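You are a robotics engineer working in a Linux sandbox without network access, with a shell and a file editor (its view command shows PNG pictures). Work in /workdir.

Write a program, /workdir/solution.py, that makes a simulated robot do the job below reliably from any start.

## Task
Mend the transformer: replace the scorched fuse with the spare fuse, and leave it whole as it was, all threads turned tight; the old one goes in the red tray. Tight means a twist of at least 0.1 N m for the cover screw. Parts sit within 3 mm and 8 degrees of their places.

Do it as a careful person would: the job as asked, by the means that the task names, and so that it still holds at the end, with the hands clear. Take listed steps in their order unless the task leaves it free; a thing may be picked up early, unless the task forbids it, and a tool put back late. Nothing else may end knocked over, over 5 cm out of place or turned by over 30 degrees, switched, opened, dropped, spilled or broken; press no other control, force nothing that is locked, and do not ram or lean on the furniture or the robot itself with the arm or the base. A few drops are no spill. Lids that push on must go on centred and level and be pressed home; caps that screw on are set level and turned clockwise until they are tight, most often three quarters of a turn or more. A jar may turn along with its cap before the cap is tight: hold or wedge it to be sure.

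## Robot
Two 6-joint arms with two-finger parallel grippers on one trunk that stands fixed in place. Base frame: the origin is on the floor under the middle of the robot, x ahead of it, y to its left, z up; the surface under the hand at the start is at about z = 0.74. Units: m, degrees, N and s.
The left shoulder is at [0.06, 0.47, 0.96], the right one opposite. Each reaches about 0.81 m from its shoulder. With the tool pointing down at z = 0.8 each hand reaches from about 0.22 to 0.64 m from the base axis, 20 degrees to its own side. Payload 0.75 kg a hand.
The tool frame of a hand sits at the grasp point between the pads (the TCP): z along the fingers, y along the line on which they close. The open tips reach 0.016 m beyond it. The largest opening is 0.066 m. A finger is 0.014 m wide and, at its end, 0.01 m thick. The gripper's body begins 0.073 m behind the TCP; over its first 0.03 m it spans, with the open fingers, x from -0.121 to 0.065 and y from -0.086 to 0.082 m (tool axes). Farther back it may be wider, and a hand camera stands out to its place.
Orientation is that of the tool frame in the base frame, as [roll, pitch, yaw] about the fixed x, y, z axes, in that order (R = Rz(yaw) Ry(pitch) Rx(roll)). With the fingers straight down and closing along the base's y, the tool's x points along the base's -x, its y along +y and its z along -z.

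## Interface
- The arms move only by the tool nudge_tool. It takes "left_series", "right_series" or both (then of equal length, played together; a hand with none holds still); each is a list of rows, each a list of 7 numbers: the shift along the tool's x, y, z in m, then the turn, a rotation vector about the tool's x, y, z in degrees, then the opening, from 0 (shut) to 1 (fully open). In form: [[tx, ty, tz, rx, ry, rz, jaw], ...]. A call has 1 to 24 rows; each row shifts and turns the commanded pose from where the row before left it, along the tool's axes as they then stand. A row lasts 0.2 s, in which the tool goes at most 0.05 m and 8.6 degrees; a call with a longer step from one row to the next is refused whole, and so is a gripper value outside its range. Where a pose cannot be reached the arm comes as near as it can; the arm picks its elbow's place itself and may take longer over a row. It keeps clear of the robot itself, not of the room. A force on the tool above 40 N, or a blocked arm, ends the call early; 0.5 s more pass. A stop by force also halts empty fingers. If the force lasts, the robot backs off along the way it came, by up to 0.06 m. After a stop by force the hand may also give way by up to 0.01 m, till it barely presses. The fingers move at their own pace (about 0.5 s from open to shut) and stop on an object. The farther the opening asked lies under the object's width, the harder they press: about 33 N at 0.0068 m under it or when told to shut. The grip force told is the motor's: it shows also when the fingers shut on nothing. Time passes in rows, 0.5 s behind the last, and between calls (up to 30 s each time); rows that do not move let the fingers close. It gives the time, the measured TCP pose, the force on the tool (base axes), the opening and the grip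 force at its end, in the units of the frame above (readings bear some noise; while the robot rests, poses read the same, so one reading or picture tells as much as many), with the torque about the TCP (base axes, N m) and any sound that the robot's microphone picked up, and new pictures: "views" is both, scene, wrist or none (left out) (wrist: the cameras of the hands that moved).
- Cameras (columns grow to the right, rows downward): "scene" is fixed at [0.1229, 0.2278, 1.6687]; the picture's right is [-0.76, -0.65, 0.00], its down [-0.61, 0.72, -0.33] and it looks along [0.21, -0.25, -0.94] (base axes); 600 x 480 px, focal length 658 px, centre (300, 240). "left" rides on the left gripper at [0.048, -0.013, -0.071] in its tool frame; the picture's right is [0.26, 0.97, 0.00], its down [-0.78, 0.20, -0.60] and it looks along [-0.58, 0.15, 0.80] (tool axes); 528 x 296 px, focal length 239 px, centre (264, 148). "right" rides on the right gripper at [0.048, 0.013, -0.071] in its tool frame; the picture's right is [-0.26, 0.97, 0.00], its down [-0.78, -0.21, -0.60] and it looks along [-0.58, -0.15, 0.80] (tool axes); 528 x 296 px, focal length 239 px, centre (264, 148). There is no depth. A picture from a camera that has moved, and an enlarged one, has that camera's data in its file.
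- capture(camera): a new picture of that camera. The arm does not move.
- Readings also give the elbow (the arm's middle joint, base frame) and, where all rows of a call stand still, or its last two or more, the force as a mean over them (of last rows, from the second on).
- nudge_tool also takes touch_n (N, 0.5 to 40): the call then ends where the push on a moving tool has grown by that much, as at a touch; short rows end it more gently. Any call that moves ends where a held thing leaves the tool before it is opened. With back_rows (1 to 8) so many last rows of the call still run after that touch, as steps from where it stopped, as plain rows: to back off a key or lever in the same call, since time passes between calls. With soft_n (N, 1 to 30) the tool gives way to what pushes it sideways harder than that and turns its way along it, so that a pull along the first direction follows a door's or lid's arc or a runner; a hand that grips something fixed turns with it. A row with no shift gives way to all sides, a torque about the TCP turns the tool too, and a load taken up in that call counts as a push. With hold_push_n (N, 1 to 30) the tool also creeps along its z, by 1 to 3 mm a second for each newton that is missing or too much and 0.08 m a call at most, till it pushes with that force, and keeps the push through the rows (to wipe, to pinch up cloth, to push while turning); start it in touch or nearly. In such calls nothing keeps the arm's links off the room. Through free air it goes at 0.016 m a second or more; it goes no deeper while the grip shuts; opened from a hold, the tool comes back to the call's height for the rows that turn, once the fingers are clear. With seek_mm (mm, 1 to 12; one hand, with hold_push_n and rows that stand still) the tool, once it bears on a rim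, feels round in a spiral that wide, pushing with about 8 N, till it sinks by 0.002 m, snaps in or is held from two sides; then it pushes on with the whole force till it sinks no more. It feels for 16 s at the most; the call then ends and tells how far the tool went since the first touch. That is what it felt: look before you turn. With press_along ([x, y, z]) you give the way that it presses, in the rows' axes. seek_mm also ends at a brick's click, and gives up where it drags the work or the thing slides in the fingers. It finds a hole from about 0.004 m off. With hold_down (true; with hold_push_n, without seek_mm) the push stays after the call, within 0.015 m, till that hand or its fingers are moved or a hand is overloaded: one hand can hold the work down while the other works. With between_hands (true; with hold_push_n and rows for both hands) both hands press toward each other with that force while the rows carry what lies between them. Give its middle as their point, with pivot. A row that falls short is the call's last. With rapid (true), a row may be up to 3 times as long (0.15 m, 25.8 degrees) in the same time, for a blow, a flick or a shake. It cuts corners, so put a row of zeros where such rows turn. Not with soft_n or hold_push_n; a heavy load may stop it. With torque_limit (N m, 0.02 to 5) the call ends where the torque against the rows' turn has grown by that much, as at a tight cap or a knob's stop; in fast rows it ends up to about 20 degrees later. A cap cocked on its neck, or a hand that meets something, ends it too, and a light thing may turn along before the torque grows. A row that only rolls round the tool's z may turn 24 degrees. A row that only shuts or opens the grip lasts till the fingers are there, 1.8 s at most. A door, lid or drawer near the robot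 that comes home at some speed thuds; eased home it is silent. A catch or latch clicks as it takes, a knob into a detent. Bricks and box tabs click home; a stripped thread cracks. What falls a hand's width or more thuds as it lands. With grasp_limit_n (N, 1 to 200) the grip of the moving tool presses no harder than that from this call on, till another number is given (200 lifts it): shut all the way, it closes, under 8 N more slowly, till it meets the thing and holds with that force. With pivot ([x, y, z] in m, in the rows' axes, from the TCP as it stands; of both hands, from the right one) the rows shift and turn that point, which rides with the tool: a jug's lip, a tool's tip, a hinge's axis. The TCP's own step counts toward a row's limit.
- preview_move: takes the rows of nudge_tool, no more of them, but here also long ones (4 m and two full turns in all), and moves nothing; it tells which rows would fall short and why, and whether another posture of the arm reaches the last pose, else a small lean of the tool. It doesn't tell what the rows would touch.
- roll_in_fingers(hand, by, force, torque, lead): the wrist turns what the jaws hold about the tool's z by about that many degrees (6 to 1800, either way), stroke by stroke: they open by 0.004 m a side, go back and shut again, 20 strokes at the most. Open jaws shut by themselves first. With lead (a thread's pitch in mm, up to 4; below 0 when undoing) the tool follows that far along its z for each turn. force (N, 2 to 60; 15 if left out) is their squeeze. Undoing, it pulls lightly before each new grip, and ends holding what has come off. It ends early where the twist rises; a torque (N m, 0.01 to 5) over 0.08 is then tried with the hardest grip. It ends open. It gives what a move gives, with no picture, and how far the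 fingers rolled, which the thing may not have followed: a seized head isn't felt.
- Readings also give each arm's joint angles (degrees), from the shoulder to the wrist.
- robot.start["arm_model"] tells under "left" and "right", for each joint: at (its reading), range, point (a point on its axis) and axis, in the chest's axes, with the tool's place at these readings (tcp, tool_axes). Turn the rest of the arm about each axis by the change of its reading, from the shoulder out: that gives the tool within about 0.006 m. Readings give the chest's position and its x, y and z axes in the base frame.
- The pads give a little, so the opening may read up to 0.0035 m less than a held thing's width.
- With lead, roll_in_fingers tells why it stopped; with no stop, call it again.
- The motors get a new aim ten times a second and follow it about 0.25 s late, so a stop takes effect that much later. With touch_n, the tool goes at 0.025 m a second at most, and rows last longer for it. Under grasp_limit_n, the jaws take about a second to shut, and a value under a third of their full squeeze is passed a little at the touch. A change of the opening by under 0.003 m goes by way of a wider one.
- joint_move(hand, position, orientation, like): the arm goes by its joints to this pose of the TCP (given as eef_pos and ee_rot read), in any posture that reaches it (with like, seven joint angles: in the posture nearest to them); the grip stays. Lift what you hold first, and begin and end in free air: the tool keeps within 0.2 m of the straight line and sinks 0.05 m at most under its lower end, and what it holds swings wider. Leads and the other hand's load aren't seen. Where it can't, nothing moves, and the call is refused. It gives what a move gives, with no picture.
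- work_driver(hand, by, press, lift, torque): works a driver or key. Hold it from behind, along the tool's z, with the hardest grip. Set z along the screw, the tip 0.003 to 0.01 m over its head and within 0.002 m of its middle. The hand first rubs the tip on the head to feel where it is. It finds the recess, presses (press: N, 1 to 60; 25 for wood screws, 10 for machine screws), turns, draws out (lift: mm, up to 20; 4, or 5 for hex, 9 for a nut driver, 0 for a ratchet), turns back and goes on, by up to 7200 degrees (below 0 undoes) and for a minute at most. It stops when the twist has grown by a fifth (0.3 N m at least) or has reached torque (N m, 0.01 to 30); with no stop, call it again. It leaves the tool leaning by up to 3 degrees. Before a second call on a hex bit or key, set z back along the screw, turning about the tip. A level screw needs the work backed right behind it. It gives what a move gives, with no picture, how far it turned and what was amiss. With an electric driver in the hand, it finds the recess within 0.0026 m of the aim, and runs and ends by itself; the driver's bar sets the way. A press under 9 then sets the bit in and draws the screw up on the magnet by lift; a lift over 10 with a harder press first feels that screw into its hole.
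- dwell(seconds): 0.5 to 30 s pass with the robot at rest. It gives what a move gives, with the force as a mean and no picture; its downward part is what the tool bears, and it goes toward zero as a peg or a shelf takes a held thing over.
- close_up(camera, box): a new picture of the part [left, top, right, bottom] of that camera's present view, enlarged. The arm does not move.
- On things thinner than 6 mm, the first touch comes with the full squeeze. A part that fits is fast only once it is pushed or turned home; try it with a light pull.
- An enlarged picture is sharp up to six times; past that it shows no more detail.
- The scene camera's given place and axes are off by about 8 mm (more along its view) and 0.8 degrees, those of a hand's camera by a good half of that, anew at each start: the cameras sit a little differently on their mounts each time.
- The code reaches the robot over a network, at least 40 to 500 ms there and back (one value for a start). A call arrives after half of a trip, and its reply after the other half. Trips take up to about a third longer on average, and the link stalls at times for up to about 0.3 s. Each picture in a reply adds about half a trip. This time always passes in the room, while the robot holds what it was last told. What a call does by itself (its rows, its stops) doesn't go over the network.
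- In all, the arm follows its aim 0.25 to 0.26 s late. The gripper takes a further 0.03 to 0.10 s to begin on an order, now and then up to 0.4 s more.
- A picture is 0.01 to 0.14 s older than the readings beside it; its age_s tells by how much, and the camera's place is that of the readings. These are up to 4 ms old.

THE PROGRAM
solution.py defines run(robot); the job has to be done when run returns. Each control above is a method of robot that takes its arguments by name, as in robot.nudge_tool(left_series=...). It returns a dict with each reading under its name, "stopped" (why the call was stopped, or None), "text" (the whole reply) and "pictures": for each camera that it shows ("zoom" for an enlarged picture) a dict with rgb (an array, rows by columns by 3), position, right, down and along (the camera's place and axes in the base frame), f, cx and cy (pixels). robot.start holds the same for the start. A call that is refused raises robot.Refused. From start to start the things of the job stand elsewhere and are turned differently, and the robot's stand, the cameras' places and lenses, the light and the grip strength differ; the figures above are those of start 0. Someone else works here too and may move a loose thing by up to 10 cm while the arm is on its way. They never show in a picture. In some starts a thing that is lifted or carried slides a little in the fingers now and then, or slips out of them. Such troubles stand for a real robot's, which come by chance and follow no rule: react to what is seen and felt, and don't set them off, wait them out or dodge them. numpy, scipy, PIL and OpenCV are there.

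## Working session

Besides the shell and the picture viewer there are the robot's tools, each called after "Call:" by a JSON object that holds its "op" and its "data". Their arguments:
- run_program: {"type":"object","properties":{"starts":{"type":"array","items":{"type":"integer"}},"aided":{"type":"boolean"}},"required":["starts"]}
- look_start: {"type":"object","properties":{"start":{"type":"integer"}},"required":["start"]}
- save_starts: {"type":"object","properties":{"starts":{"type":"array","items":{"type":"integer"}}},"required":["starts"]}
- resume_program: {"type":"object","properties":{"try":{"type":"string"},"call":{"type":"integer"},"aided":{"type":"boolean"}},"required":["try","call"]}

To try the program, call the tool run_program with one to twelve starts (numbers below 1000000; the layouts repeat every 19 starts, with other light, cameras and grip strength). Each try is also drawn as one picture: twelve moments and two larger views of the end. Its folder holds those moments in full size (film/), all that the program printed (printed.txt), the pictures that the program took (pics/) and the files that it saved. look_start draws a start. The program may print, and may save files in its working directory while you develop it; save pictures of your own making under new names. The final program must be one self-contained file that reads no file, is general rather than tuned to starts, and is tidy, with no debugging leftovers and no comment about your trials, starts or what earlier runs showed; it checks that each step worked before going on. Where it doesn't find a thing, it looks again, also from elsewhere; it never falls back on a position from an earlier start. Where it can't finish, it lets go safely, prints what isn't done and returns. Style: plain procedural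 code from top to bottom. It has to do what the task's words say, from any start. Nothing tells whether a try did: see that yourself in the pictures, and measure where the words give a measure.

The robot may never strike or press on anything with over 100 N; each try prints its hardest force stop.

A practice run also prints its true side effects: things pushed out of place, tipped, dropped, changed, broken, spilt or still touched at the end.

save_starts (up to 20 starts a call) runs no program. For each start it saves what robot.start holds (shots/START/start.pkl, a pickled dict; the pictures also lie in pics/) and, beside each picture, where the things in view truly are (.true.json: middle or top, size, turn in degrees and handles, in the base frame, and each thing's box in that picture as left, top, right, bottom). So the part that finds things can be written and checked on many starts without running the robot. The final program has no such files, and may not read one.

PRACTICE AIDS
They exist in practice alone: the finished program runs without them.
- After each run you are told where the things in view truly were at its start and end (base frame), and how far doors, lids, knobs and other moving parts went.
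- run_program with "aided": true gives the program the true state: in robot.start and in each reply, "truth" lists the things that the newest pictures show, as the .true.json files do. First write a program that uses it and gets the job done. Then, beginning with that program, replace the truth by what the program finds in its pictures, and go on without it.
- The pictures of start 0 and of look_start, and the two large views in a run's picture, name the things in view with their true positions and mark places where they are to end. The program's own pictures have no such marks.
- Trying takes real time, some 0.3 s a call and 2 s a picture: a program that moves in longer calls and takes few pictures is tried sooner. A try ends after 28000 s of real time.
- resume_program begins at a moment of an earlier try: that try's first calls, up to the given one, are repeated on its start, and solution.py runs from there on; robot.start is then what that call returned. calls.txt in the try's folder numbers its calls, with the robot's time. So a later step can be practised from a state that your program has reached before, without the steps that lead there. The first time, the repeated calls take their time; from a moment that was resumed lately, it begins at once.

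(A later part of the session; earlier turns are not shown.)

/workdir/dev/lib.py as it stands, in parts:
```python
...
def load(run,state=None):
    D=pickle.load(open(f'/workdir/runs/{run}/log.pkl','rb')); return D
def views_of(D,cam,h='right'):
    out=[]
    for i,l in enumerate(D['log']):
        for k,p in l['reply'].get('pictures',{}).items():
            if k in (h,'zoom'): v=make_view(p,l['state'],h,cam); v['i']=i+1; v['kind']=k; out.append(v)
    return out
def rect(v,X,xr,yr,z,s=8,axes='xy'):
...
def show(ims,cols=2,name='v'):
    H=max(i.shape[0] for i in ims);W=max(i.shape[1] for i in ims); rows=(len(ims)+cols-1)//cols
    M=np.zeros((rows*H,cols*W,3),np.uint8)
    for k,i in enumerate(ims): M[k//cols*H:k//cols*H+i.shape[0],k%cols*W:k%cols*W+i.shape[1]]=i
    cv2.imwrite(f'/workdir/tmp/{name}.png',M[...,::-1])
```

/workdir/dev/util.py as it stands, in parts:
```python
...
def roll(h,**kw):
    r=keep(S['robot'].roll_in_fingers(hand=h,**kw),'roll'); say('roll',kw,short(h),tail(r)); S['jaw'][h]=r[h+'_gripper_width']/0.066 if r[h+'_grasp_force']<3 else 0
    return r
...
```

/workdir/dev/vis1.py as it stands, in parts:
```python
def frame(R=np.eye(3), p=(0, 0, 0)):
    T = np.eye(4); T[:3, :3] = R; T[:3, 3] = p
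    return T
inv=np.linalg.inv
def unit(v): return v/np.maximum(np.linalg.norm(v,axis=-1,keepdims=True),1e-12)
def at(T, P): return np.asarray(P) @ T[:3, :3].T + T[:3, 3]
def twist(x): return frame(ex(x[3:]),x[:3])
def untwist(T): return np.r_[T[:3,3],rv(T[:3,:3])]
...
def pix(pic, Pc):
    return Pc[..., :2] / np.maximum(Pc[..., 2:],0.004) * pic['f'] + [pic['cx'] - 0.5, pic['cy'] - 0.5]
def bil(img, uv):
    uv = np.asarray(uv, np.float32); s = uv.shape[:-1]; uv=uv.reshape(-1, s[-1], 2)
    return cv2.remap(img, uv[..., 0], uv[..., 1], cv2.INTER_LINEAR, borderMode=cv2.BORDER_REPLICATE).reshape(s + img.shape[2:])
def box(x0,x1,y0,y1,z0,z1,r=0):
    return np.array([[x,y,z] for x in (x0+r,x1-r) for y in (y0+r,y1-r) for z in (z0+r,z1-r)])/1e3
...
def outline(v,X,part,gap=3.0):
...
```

View /workdir/tmp/v.png

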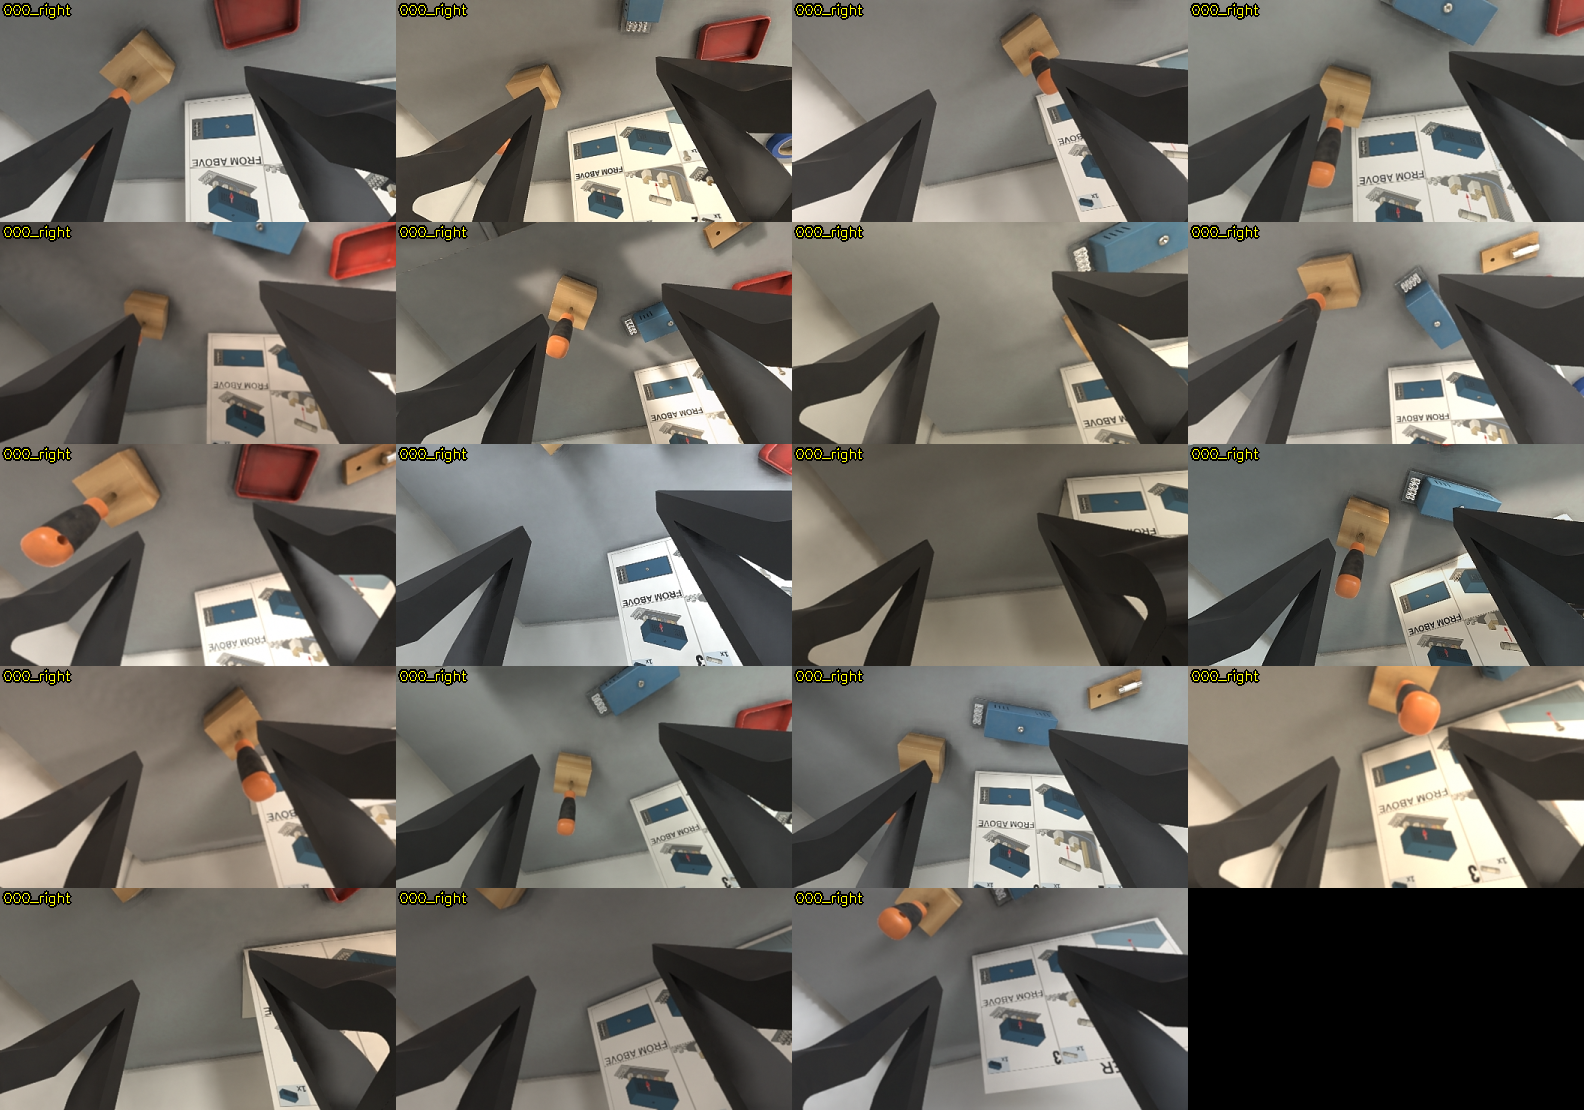

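```bash
cd /workdir; cat > dev/vis2.py <<'EOF'
from scipy.spatial import ConvexHull
LIGHT={'black':0,'iron':1,'plate':2,'burnt':1,'brass':2,'copper':1,'wood':2,'white':4,'metal':3,'blue':1,'red':1}
WARM={'brass':2,'copper':2,'wood':2,'red':3,'blue':-2}
def solid(V,stuff,r=0.0,edges=True):
    eq=np.unique(ConvexHull(V).equations.round(7),axis=0); eq[:,3]-=r/1e3
    return dict(V=V,stuff=stuff,r=r/1e3,eq=eq,edges=edges)
def block(x0,x1,y0,y1,z0,z1,stuff,r=0.0,**kw):
    (x0,x1),(y0,y1)=sorted((x0,x1)),sorted((y0,y1))
    return solid(box(x0,x1,y0,y1,z0,z1,r),stuff,r,**kw)
def cast(model,O,D):
    "index of the part first hit by each ray, -1 if none, and distance"
    best=np.full(len(D),np.inf); idx=np.full(len(D),-1)
    for i,p in enumerate(model):
        a=D@p['eq'][:,:3].T; b=-(p['eq'][:,:3]@O+p['eq'][:,3]); t=b/np.where(abs(a)<1e-12,1e-12,a)
        t0=np.where(a<0,t,0).max(1); t1=np.where(a>=0,t,np.inf).min(1)
        k=(t0<t1)&(t0<best); best[k]=t0[k]; idx[k]=i
    return idx,best
def contours(v,X,model,gap=3.0):
    "visible outline points (object frame), picture normals, pixels, feature index & sign"
    T=inv(v['cam'])@X; Ti=inv(T); out=[]
    for i,p in enumerate(model):
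        if not p['edges']: continue
        P,N,U=outline(v,X,dict(V=p['V'],r=p['r']),gap); out.append((P,N,U,np.full(len(P),i)))
    P,N,U,I=(np.concatenate(a) for a in zip(*out))
    C=at(T,P); ray=unit(C); side=unit(np.c_[N,-(N*C[:,:2]).sum(1)/C[:,2]])
    a,_=cast(model,Ti[:3,3],(C-0.0003*side)@T[:3,:3]); b,_=cast(model,Ti[:3,3],(C+0.0008*side)@T[:3,:3])
    stuff=[p['stuff'] for p in model]+['table']
    warm=np.array([WARM.get(s,0) for s in stuff]); light=np.array([LIGHT.get(s,-9) for s in stuff])
    dw=warm[a]-warm[b]; dl=np.where(b<0,np.where(light[a]==4,1,np.where(light[a]<2,-1,0)),light[a]-light[b])
    kind=np.where(dw!=0,0,np.where(dl!=0,1,2)); sign=np.where(dw!=0,np.sign(dw),np.sign(dl))
    k=(a==I)&((kind<2)|(b<0))
    return P[k],N[k],U[k],kind[k],sign[k],I[k]
def features(v):
    c=np.log(v['col']+0.08)
    v['feat']=np.dstack([c[...,0]*0.7+c[...,1]*0.3-c[...,2],c.mean(2)*0.6]).astype(np.float32)
    return v
def edges_at(v,U,N,kind,sign,reach):
    t=np.arange(-np.ceil(reach)-1,np.ceil(reach)+1.01,0.5)
    val=bil(v['feat'],U[:,None]+N[:,None]*t[None,:,None]); g=val[:,:-4]-val[:,4:]; t=t[2:-2]
    g=np.where(kind[:,None]==0,g[...,0]*sign[:,None],np.where(kind[:,None]==1,g[...,1]*sign[:,None],np.linalg.norm(g,axis=2)))
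    k=np.argmax(g*(1-0.5*(t/reach)**2),1).clip(1,len(t)-2); i=np.arange(len(U))
    for _ in range(2): k=(k+(g[i,k+1]>g[i,k])-(g[i,k-1]>g[i,k]).astype(int)).clip(1,len(t)-2)
    a,b,c=g[i,k-1],g[i,k],g[i,k+1]
    return t[k]+0.5*np.clip(0.5*(a-c)/np.minimum(a-2*b+c,-1e-9),-1,1),b*(b>=np.maximum(a,c))
def fit2(views,model,X0,sigma,reaches=(10,6,4,2.5,2),X=None):
    X=X0.copy() if X is None else X; W0=np.diag(1/np.asarray(sigma)**2) if np.ndim(sigma)==1 else inv(sigma)
    for reach in reaches:
        obs=[];total=0
        for v in views:
            z=max(1,(v['f']/240)**(0.8 if reach>3 else 0.4))
            P,N,U,kind,sign,_=contours(v,X,model); total+=len(P)
            if len(P)==0: continue
            o,st=edges_at(v,U,N,kind,sign,reach*z); k=st>0.03
            obs.append((v,P[k],N[k],(U+o[:,None]*N)[k],z,np.minimum(st[k]/0.12,1)))
        for it in range(4):
            A=W0.copy(); b=-W0@untwist(inv(X0)@X); R=[np.zeros(0)]
            for v,P,N,U,z,wt in obs:
                T=inv(v['cam'])@X; C=at(T,P); r=((U-pix(v,C))*N).sum(1)/z
                g=(np.c_[N,-(N*C[:,:2]).sum(1)/C[:,2]]*v['f']/z/C[:,2:])@T[:3,:3]
                J=np.c_[g,np.cross(P,g)]; w=wt/(1+(r/(0.3*reach))**2)**2*min(1,3/reach)
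                A+=J.T@(J*w[:,None]); b+=J.T@(w*r); R.append(r)
            X=X@twist(np.linalg.solve(A,b))
    return X,inv(A),(abs(np.concatenate(R))<0.9).sum()/max(total,1),total
def draw2(v,X,model,s=2,im=None):
    if im is None: im=cv2.resize(v['rgb'],None,fx=s,fy=s,interpolation=cv2.INTER_CUBIC)
    P,N,U,kind,sign,_=contours(v,X,model)
    for u,k in zip(U,kind): cv2.circle(im,tuple(np.round(((u+0.5)*s-0.5)*16).astype(int)),12,[(255,0,255),(0,255,0),(0,255,255)][k],-1,cv2.LINE_AA,4)
    return im
def prism(r,z0,z1,n=20,a0=0):
    a=np.arange(n)*2*np.pi/n+a0
    return np.array([[r*np.cos(t),r*np.sin(t),z] for t in a for z in (z0,z1)])/1e3
def rod(r,x0,x1,n=20): return prism(r,x0,x1,n)[:,[2,0,1]]
EOF
cat > dev/a9.py <<'EOF'
exec(open('/workdir/dev/lib.py').read()); exec(open('/workdir/dev/vis2.py').read())
P0=dict(px0=-68,px1=96,py=29,pz=-55,fx0=-63,fx1=63,fy=24.5,fz=-50,c=36.8,pi=9.5,po=21.5,pw=7.5,ptop=-33,wi=11.3,wo=19.3,we=21.3,wy0=5.3,wy1=7.3,wz=-25,ez=-25,sr=5.8,sz=-3,lx0=-60,lx1=-10,ly=8,lz=-8)
def base(p):
    g=type('o',(),p)
    m=[block(g.px0,g.px1,-g.py,g.py,-60,g.pz,'plate',0.3),block(g.fx0,g.fx1,-g.fy,g.fy,g.pz-1,g.fz,'black',0.3),solid(prism(g.sr,g.fz,g.sz,6,0),'brass'),
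       block(g.lx0,g.lx1,-g.ly,g.ly,g.fz,g.lz,'iron')]
    for s in (1,-1):
        m+=[block(g.c+s*g.pi,g.c+s*g.po,-g.pw,g.pw,g.fz-1,g.ptop,'white',0.6),block(g.c+s*g.wo,g.c+s*g.we,-g.wy1,g.wy1,g.ptop-.3,g.ez,'brass',0.3)]
        m+=[block(g.c+s*g.wi,g.c+s*(g.wo+.5),t*g.wy0,t*g.wy1,g.ptop-.3,g.wz,'brass',0.3) for t in (1,-1)]
    m+=[block(-53,-17,-21,21,-45,-17,'copper',6,edges=False),block(73,92,-22,22,-55,-42,'white',edges=False)]
    return m
if __name__=='__main__':
  D=load('014_start4'); st=pickle.load(open('runs/012_start4/state_aside.pkl','rb')); X=st['X']; cam=st['S']['cam']['right']
  V=[features(v) for v in views_of(D,cam) if v['i']>35]
  G=[V[i:i+3] for i in range(0,len(V),3)]
  M=base(P0); ims=[]; Xs=[]
  for g in G:
    t=time.time(); X1,cov,q,n=fit2(g[:1],M,X@frame(p=[0.006,-0.003,0]),[0.006]*3+[0.03]*3,(24,16,10,6,4,3,2)); X1,cov,q,n=fit2(g,M,X1,[0.003]*3+[0.02]*3,(6,4,3,2)); print(untwist(inv(X)@X1)*K,q,n,time.time()-t)
    ims+= [draw2(v,X1,M,1.5) for v in g[:2]]; Xs.append(X1)
  show(ims[:10],2)
  pickle.dump((G,Xs),open('tmp/basefit.pkl','wb'))
EOF
python3 dev/a9.py
```

```text
[ 7.42 -2.98 -1.21  2.26  0.8   0.16] 0.3502487562189055 1005 0.5130505561828613
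[ 7.71 -1.96  1.09  0.94  1.12 -0.3 ] 0.46221248630887185 913 0.4584982395172119
[ 5.43 -3.4  -0.27  2.37 -0.02 -0.71] 0.40299625468164796 1335 0.3544759750366211
[ 6.58 -3.5   0.63  2.09  0.29 -0.56] 0.5116640746500778 1286 0.3593475818634033
[ 4.37  0.98  3.07  2.28  0.65 -0.49] 0.3919642857142857 1120 0.34418773651123047
[ 5.63 -4.   -1.54  3.1  -0.98 -0.39] 0.42555438225976766 947 0.2929649353027344
[-1.67 -0.34 -8.1  -3.07 -0.44 -5.28] 0.1349056603773585 1060 0.48818421363830566
```

View /workdir/tmp/v.png

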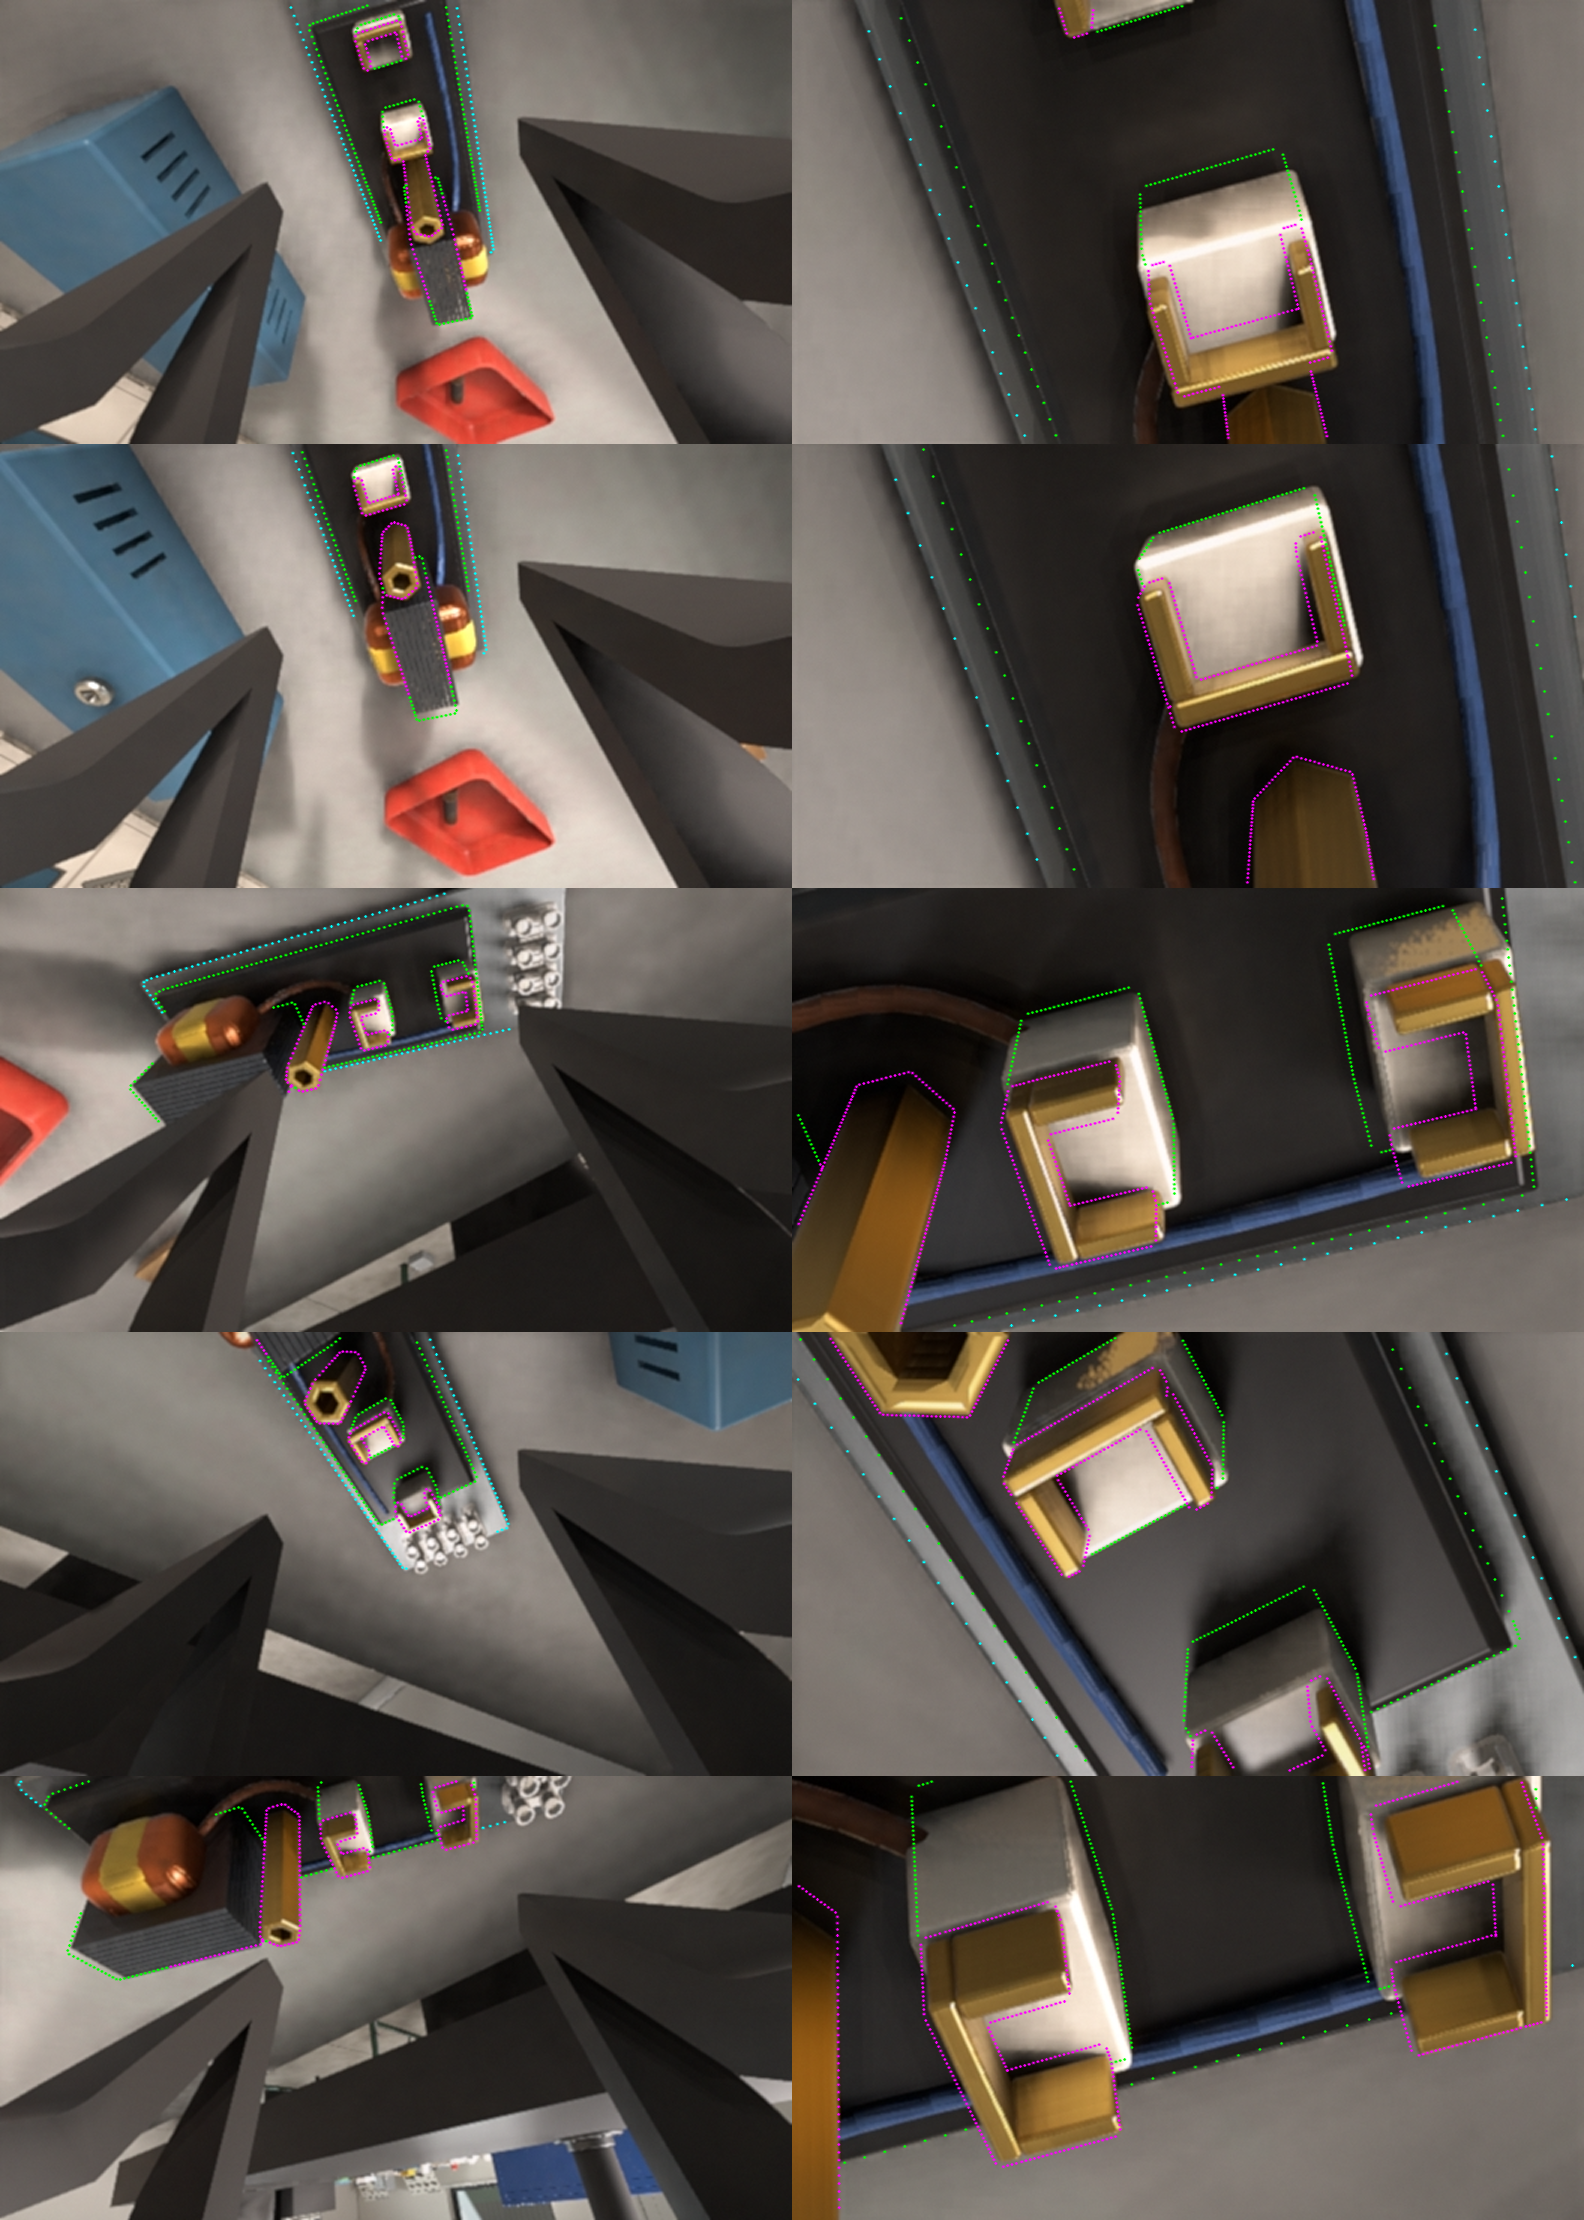

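```bash
cd /workdir; cat > dev/mfit.py <<'EOF'
from scipy.optimize import least_squares
def tagged(v,X,model,reach):
    P,N,U,kind,sign,I=contours(v,X,model)
    z=max(1,(v['f']/240)**(0.8 if reach>3 else 0.4))
    o,st=edges_at(v,U,N,kind,sign,reach*z); k=st>0.04
    P,N,U,I,st=P[k],N[k],(U+o[:,None]*N)[k],I[k],st[k]
    T=inv(v['cam'])@X; C=at(T,P); m=unit(np.c_[N,-(N*C[:,:2]).sum(1)/C[:,2]])@T[:3,:3]
    A=np.zeros(len(P),int);B=A.copy();F=np.zeros(len(P)); off=np.cumsum([0]+[len(p['V']) for p in model]); Rm=np.zeros((len(P),3))
    for i,p in enumerate(model):
        j=np.where(I==i)[0]
        if not len(j): continue
        V=p['V']; hk=cv2.convexHull(pix(v,at(T,V)).astype(np.float32),returnPoints=False).ravel(); a,b=hk,np.roll(hk,-1)
        Q=P[j]-p['r']*m[j]; d=V[b]-V[a]; f=((Q[:,None]-V[a])*d).sum(2)/(d*d).sum(1); e=np.linalg.norm(V[a]+f.clip(0,1)[...,None]*d-Q[:,None],axis=2).argmin(1)
        A[j]=a[e]+off[i];B[j]=b[e]+off[i];F[j]=f[np.arange(len(j)),e]; Rm[j]=p['r']*m[j]
    return A,B,F,Rm,N,U,z,np.minimum(st/0.15,1)
def model_fit(make,P0,free,G,Xs,reaches=(8,5,4,3,2,2),sig=0.7,prior=None,psig=(0.002,)*3+(0.015,)*3):
    p=dict(P0); Xs=[X.copy() for X in Xs]; prior=prior or [X.copy() for X in Xs]
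    for reach in reaches:
        M=make(p); obs=[[tagged(v,X,M,reach) for v in g] for g,X in zip(G,Xs)]
        def verts(q): return np.vstack([m['V'] for m in make(q)])
        V0=verts(p); dV=np.array([(verts(dict(p,**{k:p[k]+0.01}))-V0)/0.01 for k in free])
        def res(x):
            V=V0+np.tensordot(x[:len(free)],dV,1); out=[(x[:len(free)]+[p[k]-P0[k] for k in free])/3]
            for i,(g,X) in enumerate(zip(G,Xs)):
                Y=X@twist(x[len(free)+6*i:][:6]/1e3); out.append(untwist(inv(prior[i])@Y)/psig)
                for v,(A,B,F,Rm,N,U,z,w) in zip(g,obs[i]):
                    P=V[A]+F[:,None]*(V[B]-V[A])+Rm; r=((U-pix(v,at(inv(v['cam'])@Y,P)))*N).sum(1)/z; c=0.3*reach
                    out.append(w*r/np.sqrt(1+(r/c)**2))
            return np.concatenate(out)
        s=least_squares(res,np.zeros(len(free)+6*len(G)),max_nfev=8,diff_step=None); x=s.x
        for k,d in zip(free,x): p[k]+=d
        Xs=[X@twist(x[len(free)+6*i:][:6]/1e3) for i,X in enumerate(Xs)]
    print({k:round(float(p[k]),2) for k in free},'rms',np.sqrt((s.fun**2).mean()))
    return p,Xs
EOF
cat > dev/a10.py <<'EOF'
__name__='x'
exec(open('/workdir/dev/a9.py').read()); exec(open('/workdir/dev/mfit.py').read())
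G,Xs=pickle.load(open('tmp/basefit.pkl','rb')); G=G[:6]
st=pickle.load(open('runs/012_start4/state_aside.pkl','rb')); X=st['X']@frame(p=[0.0075,-0.002,0])
Xs=[X]*6
P0.update(fz=-47,wi=11.6,pi=9.7,c=37,ly=7.5)
free=[k for k in P0 if k not in ('px0','px1','py','sz','pz')]
p,Xs=model_fit(base,P0,free,G,Xs,(12,10,8,6,5,4,3,3,2,2),psig=(0.0015,)*3+(0.01,)*3)
M=base(p); ims=[]
for g,X1 in zip(G,Xs):
    print(untwist(inv(X)@X1)*K,fit2(g,M,X1,[0.003]*3+[0.02]*3,(2,2))[2:]); ims+=[draw2(v,X1,M,1.5) for v in g[:2]]
show(ims[:2]+ims[4:10],2); pickle.dump((p,Xs),open('tmp/basep.pkl','wb'))
EOF
time python3 dev/a10.py
```

```text
{'fx0': -61.13, 'fx1': 62.67, 'fy': 23.31, 'fz': -48.45, 'c': 37.62, 'pi': 10.24, 'po': 22.69, 'pw': 8.24, 'ptop': -32.77, 'wi': 11.92, 'wo': 21.29, 'we': 21.79, 'wy0': 5.81, 'wy1': 7.49, 'wz': -25.98, 'ez': -25.84, 'sr': 5.82, 'lx0': -57.87, 'lx1': -11.47, 'ly': 9.18, 'lz': -8.57} rms 0.354936121372721
[-1.46 -0.46  1.23  1.46 -0.32 -0.28] (np.float64(0.6592797783933518), 1083)
[-0.89 -0.51 -0.27  1.39 -0.1  -0.11] (np.float64(0.7402464065708418), 974)
[-1.44 -0.73  0.87  1.87  0.37 -0.59] (np.float64(0.6119969627942293), 1317)
[-0.78 -1.65 -0.2   1.45  0.25 -0.27] (np.float64(0.6815642458100558), 1253)
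[-3.53  1.89  2.22  2.86  0.86 -1.33] (np.float64(0.6964882943143813), 1196)
[-1.15 -0.88  0.3   1.56  0.14 -0.69] (np.float64(0.711882229232387), 951)
real	0m39.270s
user	0m47.658s
sys	0m0.514s
```

View /workdir/tmp/v.png

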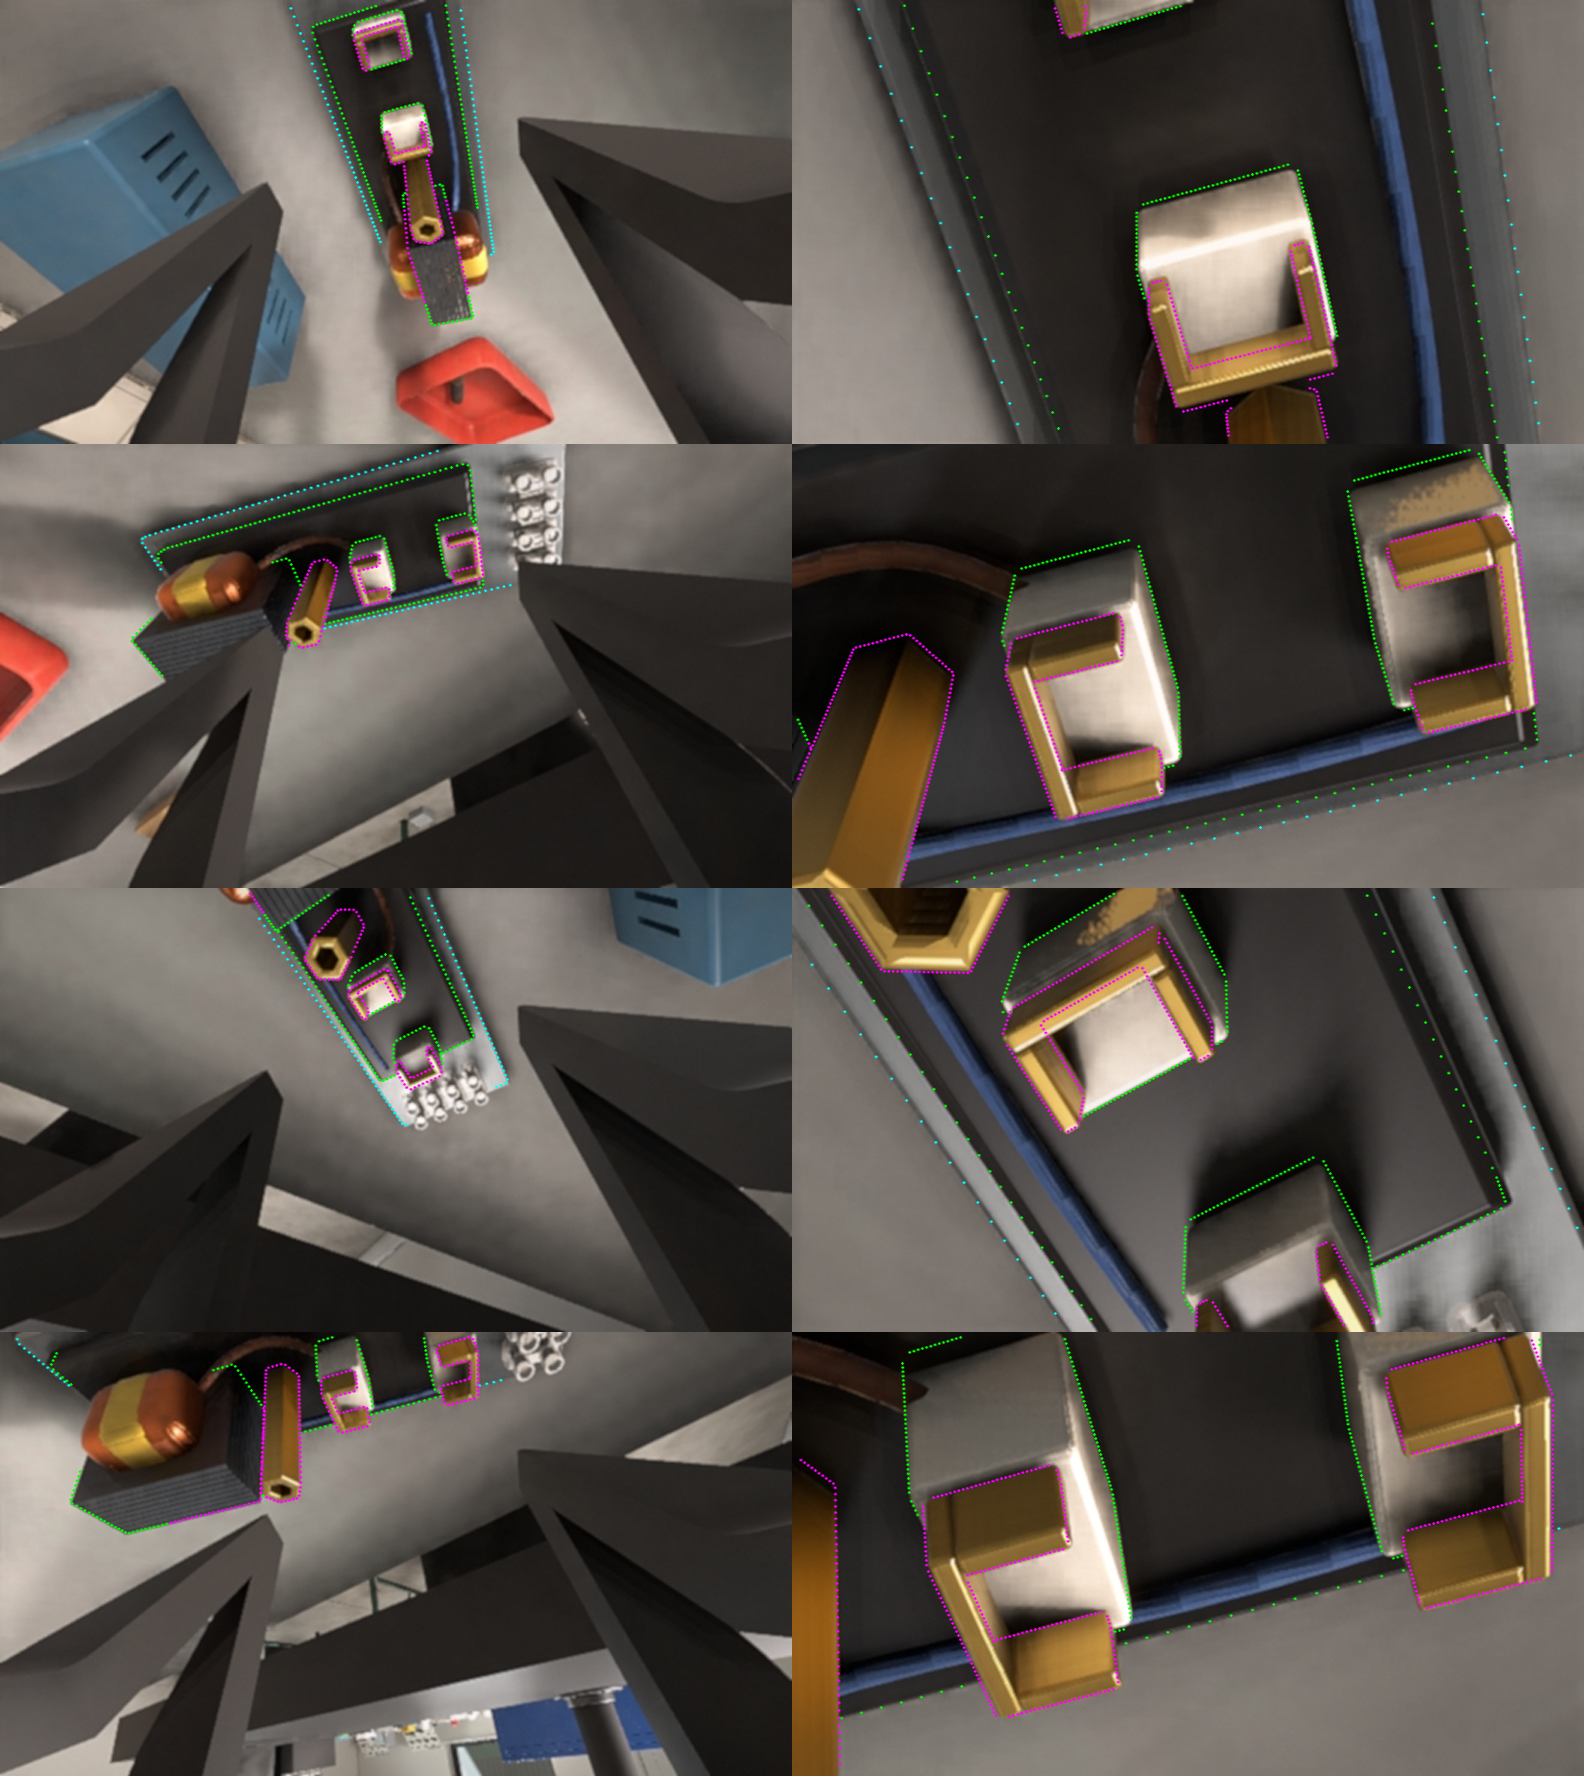

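```bash
cd /workdir; python3 - <<'EOF'
s=open('dev/vis2.py').read()
s=s.replace("""    c=np.log(v['col']+0.08)
    v['feat']=np.dstack([c[...,0]*0.7+c[...,1]*0.3-c[...,2],c.mean(2)*0.6]).astype(np.float32)""","""    c=v['col']
    v['feat']=np.dstack([c[...,0]*0.7+c[...,1]*0.3-c[...,2],c.mean(2)*0.6]).astype(np.float32)""")
s=s.replace("g=val[:,:-4]-val[:,4:]; t=t[2:-2]","g=(val[:,:-4]-val[:,4:])/(val[...,1].mean(1)+0.3)[:,None,None]; t=t[2:-2]")
open('dev/vis2.py','w').write(s)
s=open('dev/a10.py').read()
s=s.replace("G=G[:6]","G=[[features(v) for v in g] for g in G[:6]]")
s=s.replace("P0.update(fz=-47,wi=11.6,pi=9.7,c=37,ly=7.5)","P0.update(fx0=-62,fx1=62,fy=23.5,fz=-48.5,wi=11.9,pi=10.3,po=22.3,pw=8,wo=19.8,we=21.6,wy0=5.7,wy1=7.4,wz=-26,ez=-26,c=37.3,lx0=-58,lx1=-11.5,ly=9)\nXs=pickle.load(open('tmp/basep.pkl','rb'))[1]")
s=s.replace("(12,10,8,6,5,4,3,3,2,2),","(4,3,3,2,2),prior=[X@twist(np.r_[-0.001,-0.0007,0,0.026,0,-0.005])]*6,").replace("pickle.dump((p,Xs),open('tmp/basep.pkl'","pickle.dump((p,Xs),open('tmp/basep2.pkl'").replace("show(ims[:2]+ims[4:10],2)","show(ims[1::2],2)")
open('dev/a10.py','w').write(s)
EOF
time python3 dev/a10.py
```

```text
{'fx0': -60.01, 'fx1': 62.5, 'fy': 23.1, 'fz': -46.64, 'c': 37.62, 'pi': 10.19, 'po': 22.82, 'pw': 8.08, 'ptop': -32.88, 'wi': 11.86, 'wo': 19.89, 'we': 21.77, 'wy0': 5.66, 'wy1': 7.56, 'wz': -26.3, 'ez': -26.17, 'sr': 5.73, 'lx0': -57.75, 'lx1': -11.36, 'ly': 9.09, 'lz': -7.9} rms 0.27934000815637305
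[-1.39 -0.54  0.94  1.61 -0.26 -0.4 ] (np.float64(0.8966789667896679), 1084)
[-0.94 -0.57 -0.56  1.51 -0.25 -0.16] (np.float64(0.9044652128764278), 963)
[-1.64 -0.99  0.58  2.05  0.1  -0.53] (np.float64(0.759073359073359), 1295)
[-0.91 -1.59  0.09  1.93  0.34 -0.58] (np.float64(0.7497995188452286), 1247)
[-3.59  1.9   2.2   2.5   0.73 -1.41] (np.float64(0.8666666666666667), 1200)
[-1.27 -0.95  0.06  1.79 -0.18 -0.54] (np.float64(0.8955223880597015), 938)
real	0m21.249s
user	0m25.260s
sys	0m0.430s
```

View /workdir/tmp/v.png

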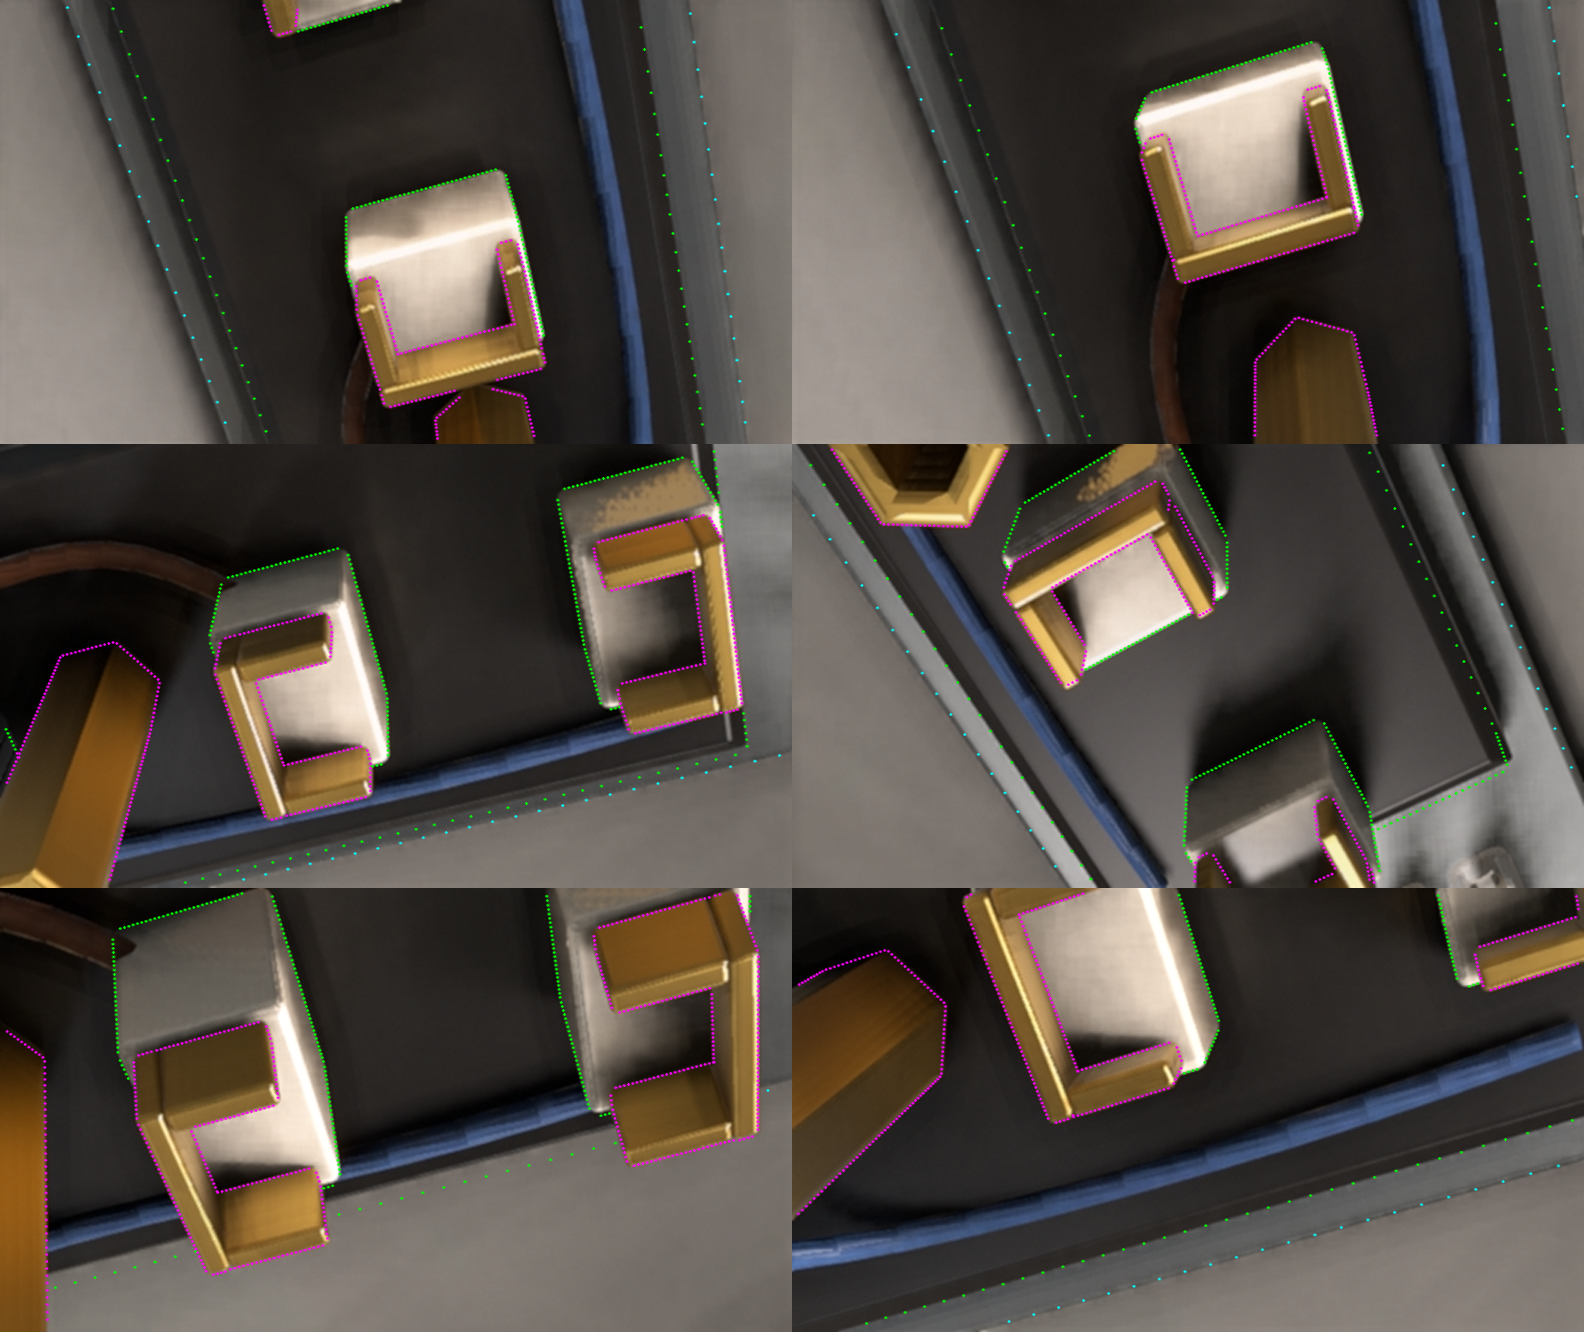

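```bash
cd /workdir; cat > dev/a11.py <<'EOF'
exec(open('/workdir/dev/lib.py').read()); exec(open('/workdir/dev/vis2.py').read()); exec(open('/workdir/dev/mfit.py').read())
p,Xs=pickle.load(open('tmp/basep2.pkl','rb'))
G,_=pickle.load(open('tmp/basefit.pkl','rb')); G=[[features(v) for v in g] for g in G[:6]]
ims=[]
for g,X in zip(G,Xs):
    print((inv(X)@g[0]['cam'])[:3,3]*1e3)
for k in (2,4,3,5):
    ims.append(np.clip(255*(rect(G[k][0],Xs[k],(-75,105),(-40,40),-55,s=4.4)/255.)**0.6,0,255).astype(np.uint8))
for k,j in ((2,1),(3,1),(4,1),(5,1)):
    ims.append(np.clip(255*(rect(G[k][j],Xs[k],(20,100),(-35,10) if k!=3 else (-10,35),-55,s=9.9)/255.)**0.5,0,255).astype(np.uint8))
show(ims,2)
EOF
python3 dev/a11.py
```

```text
[76.1  -5.86 92.61]
[41.94 -6.7  97.27]
[41.93 52.52 90.86]
[-12.53  29.01  93.1 ]
[38.77 72.94 61.17]
[47.25 12.91 89.53]
```

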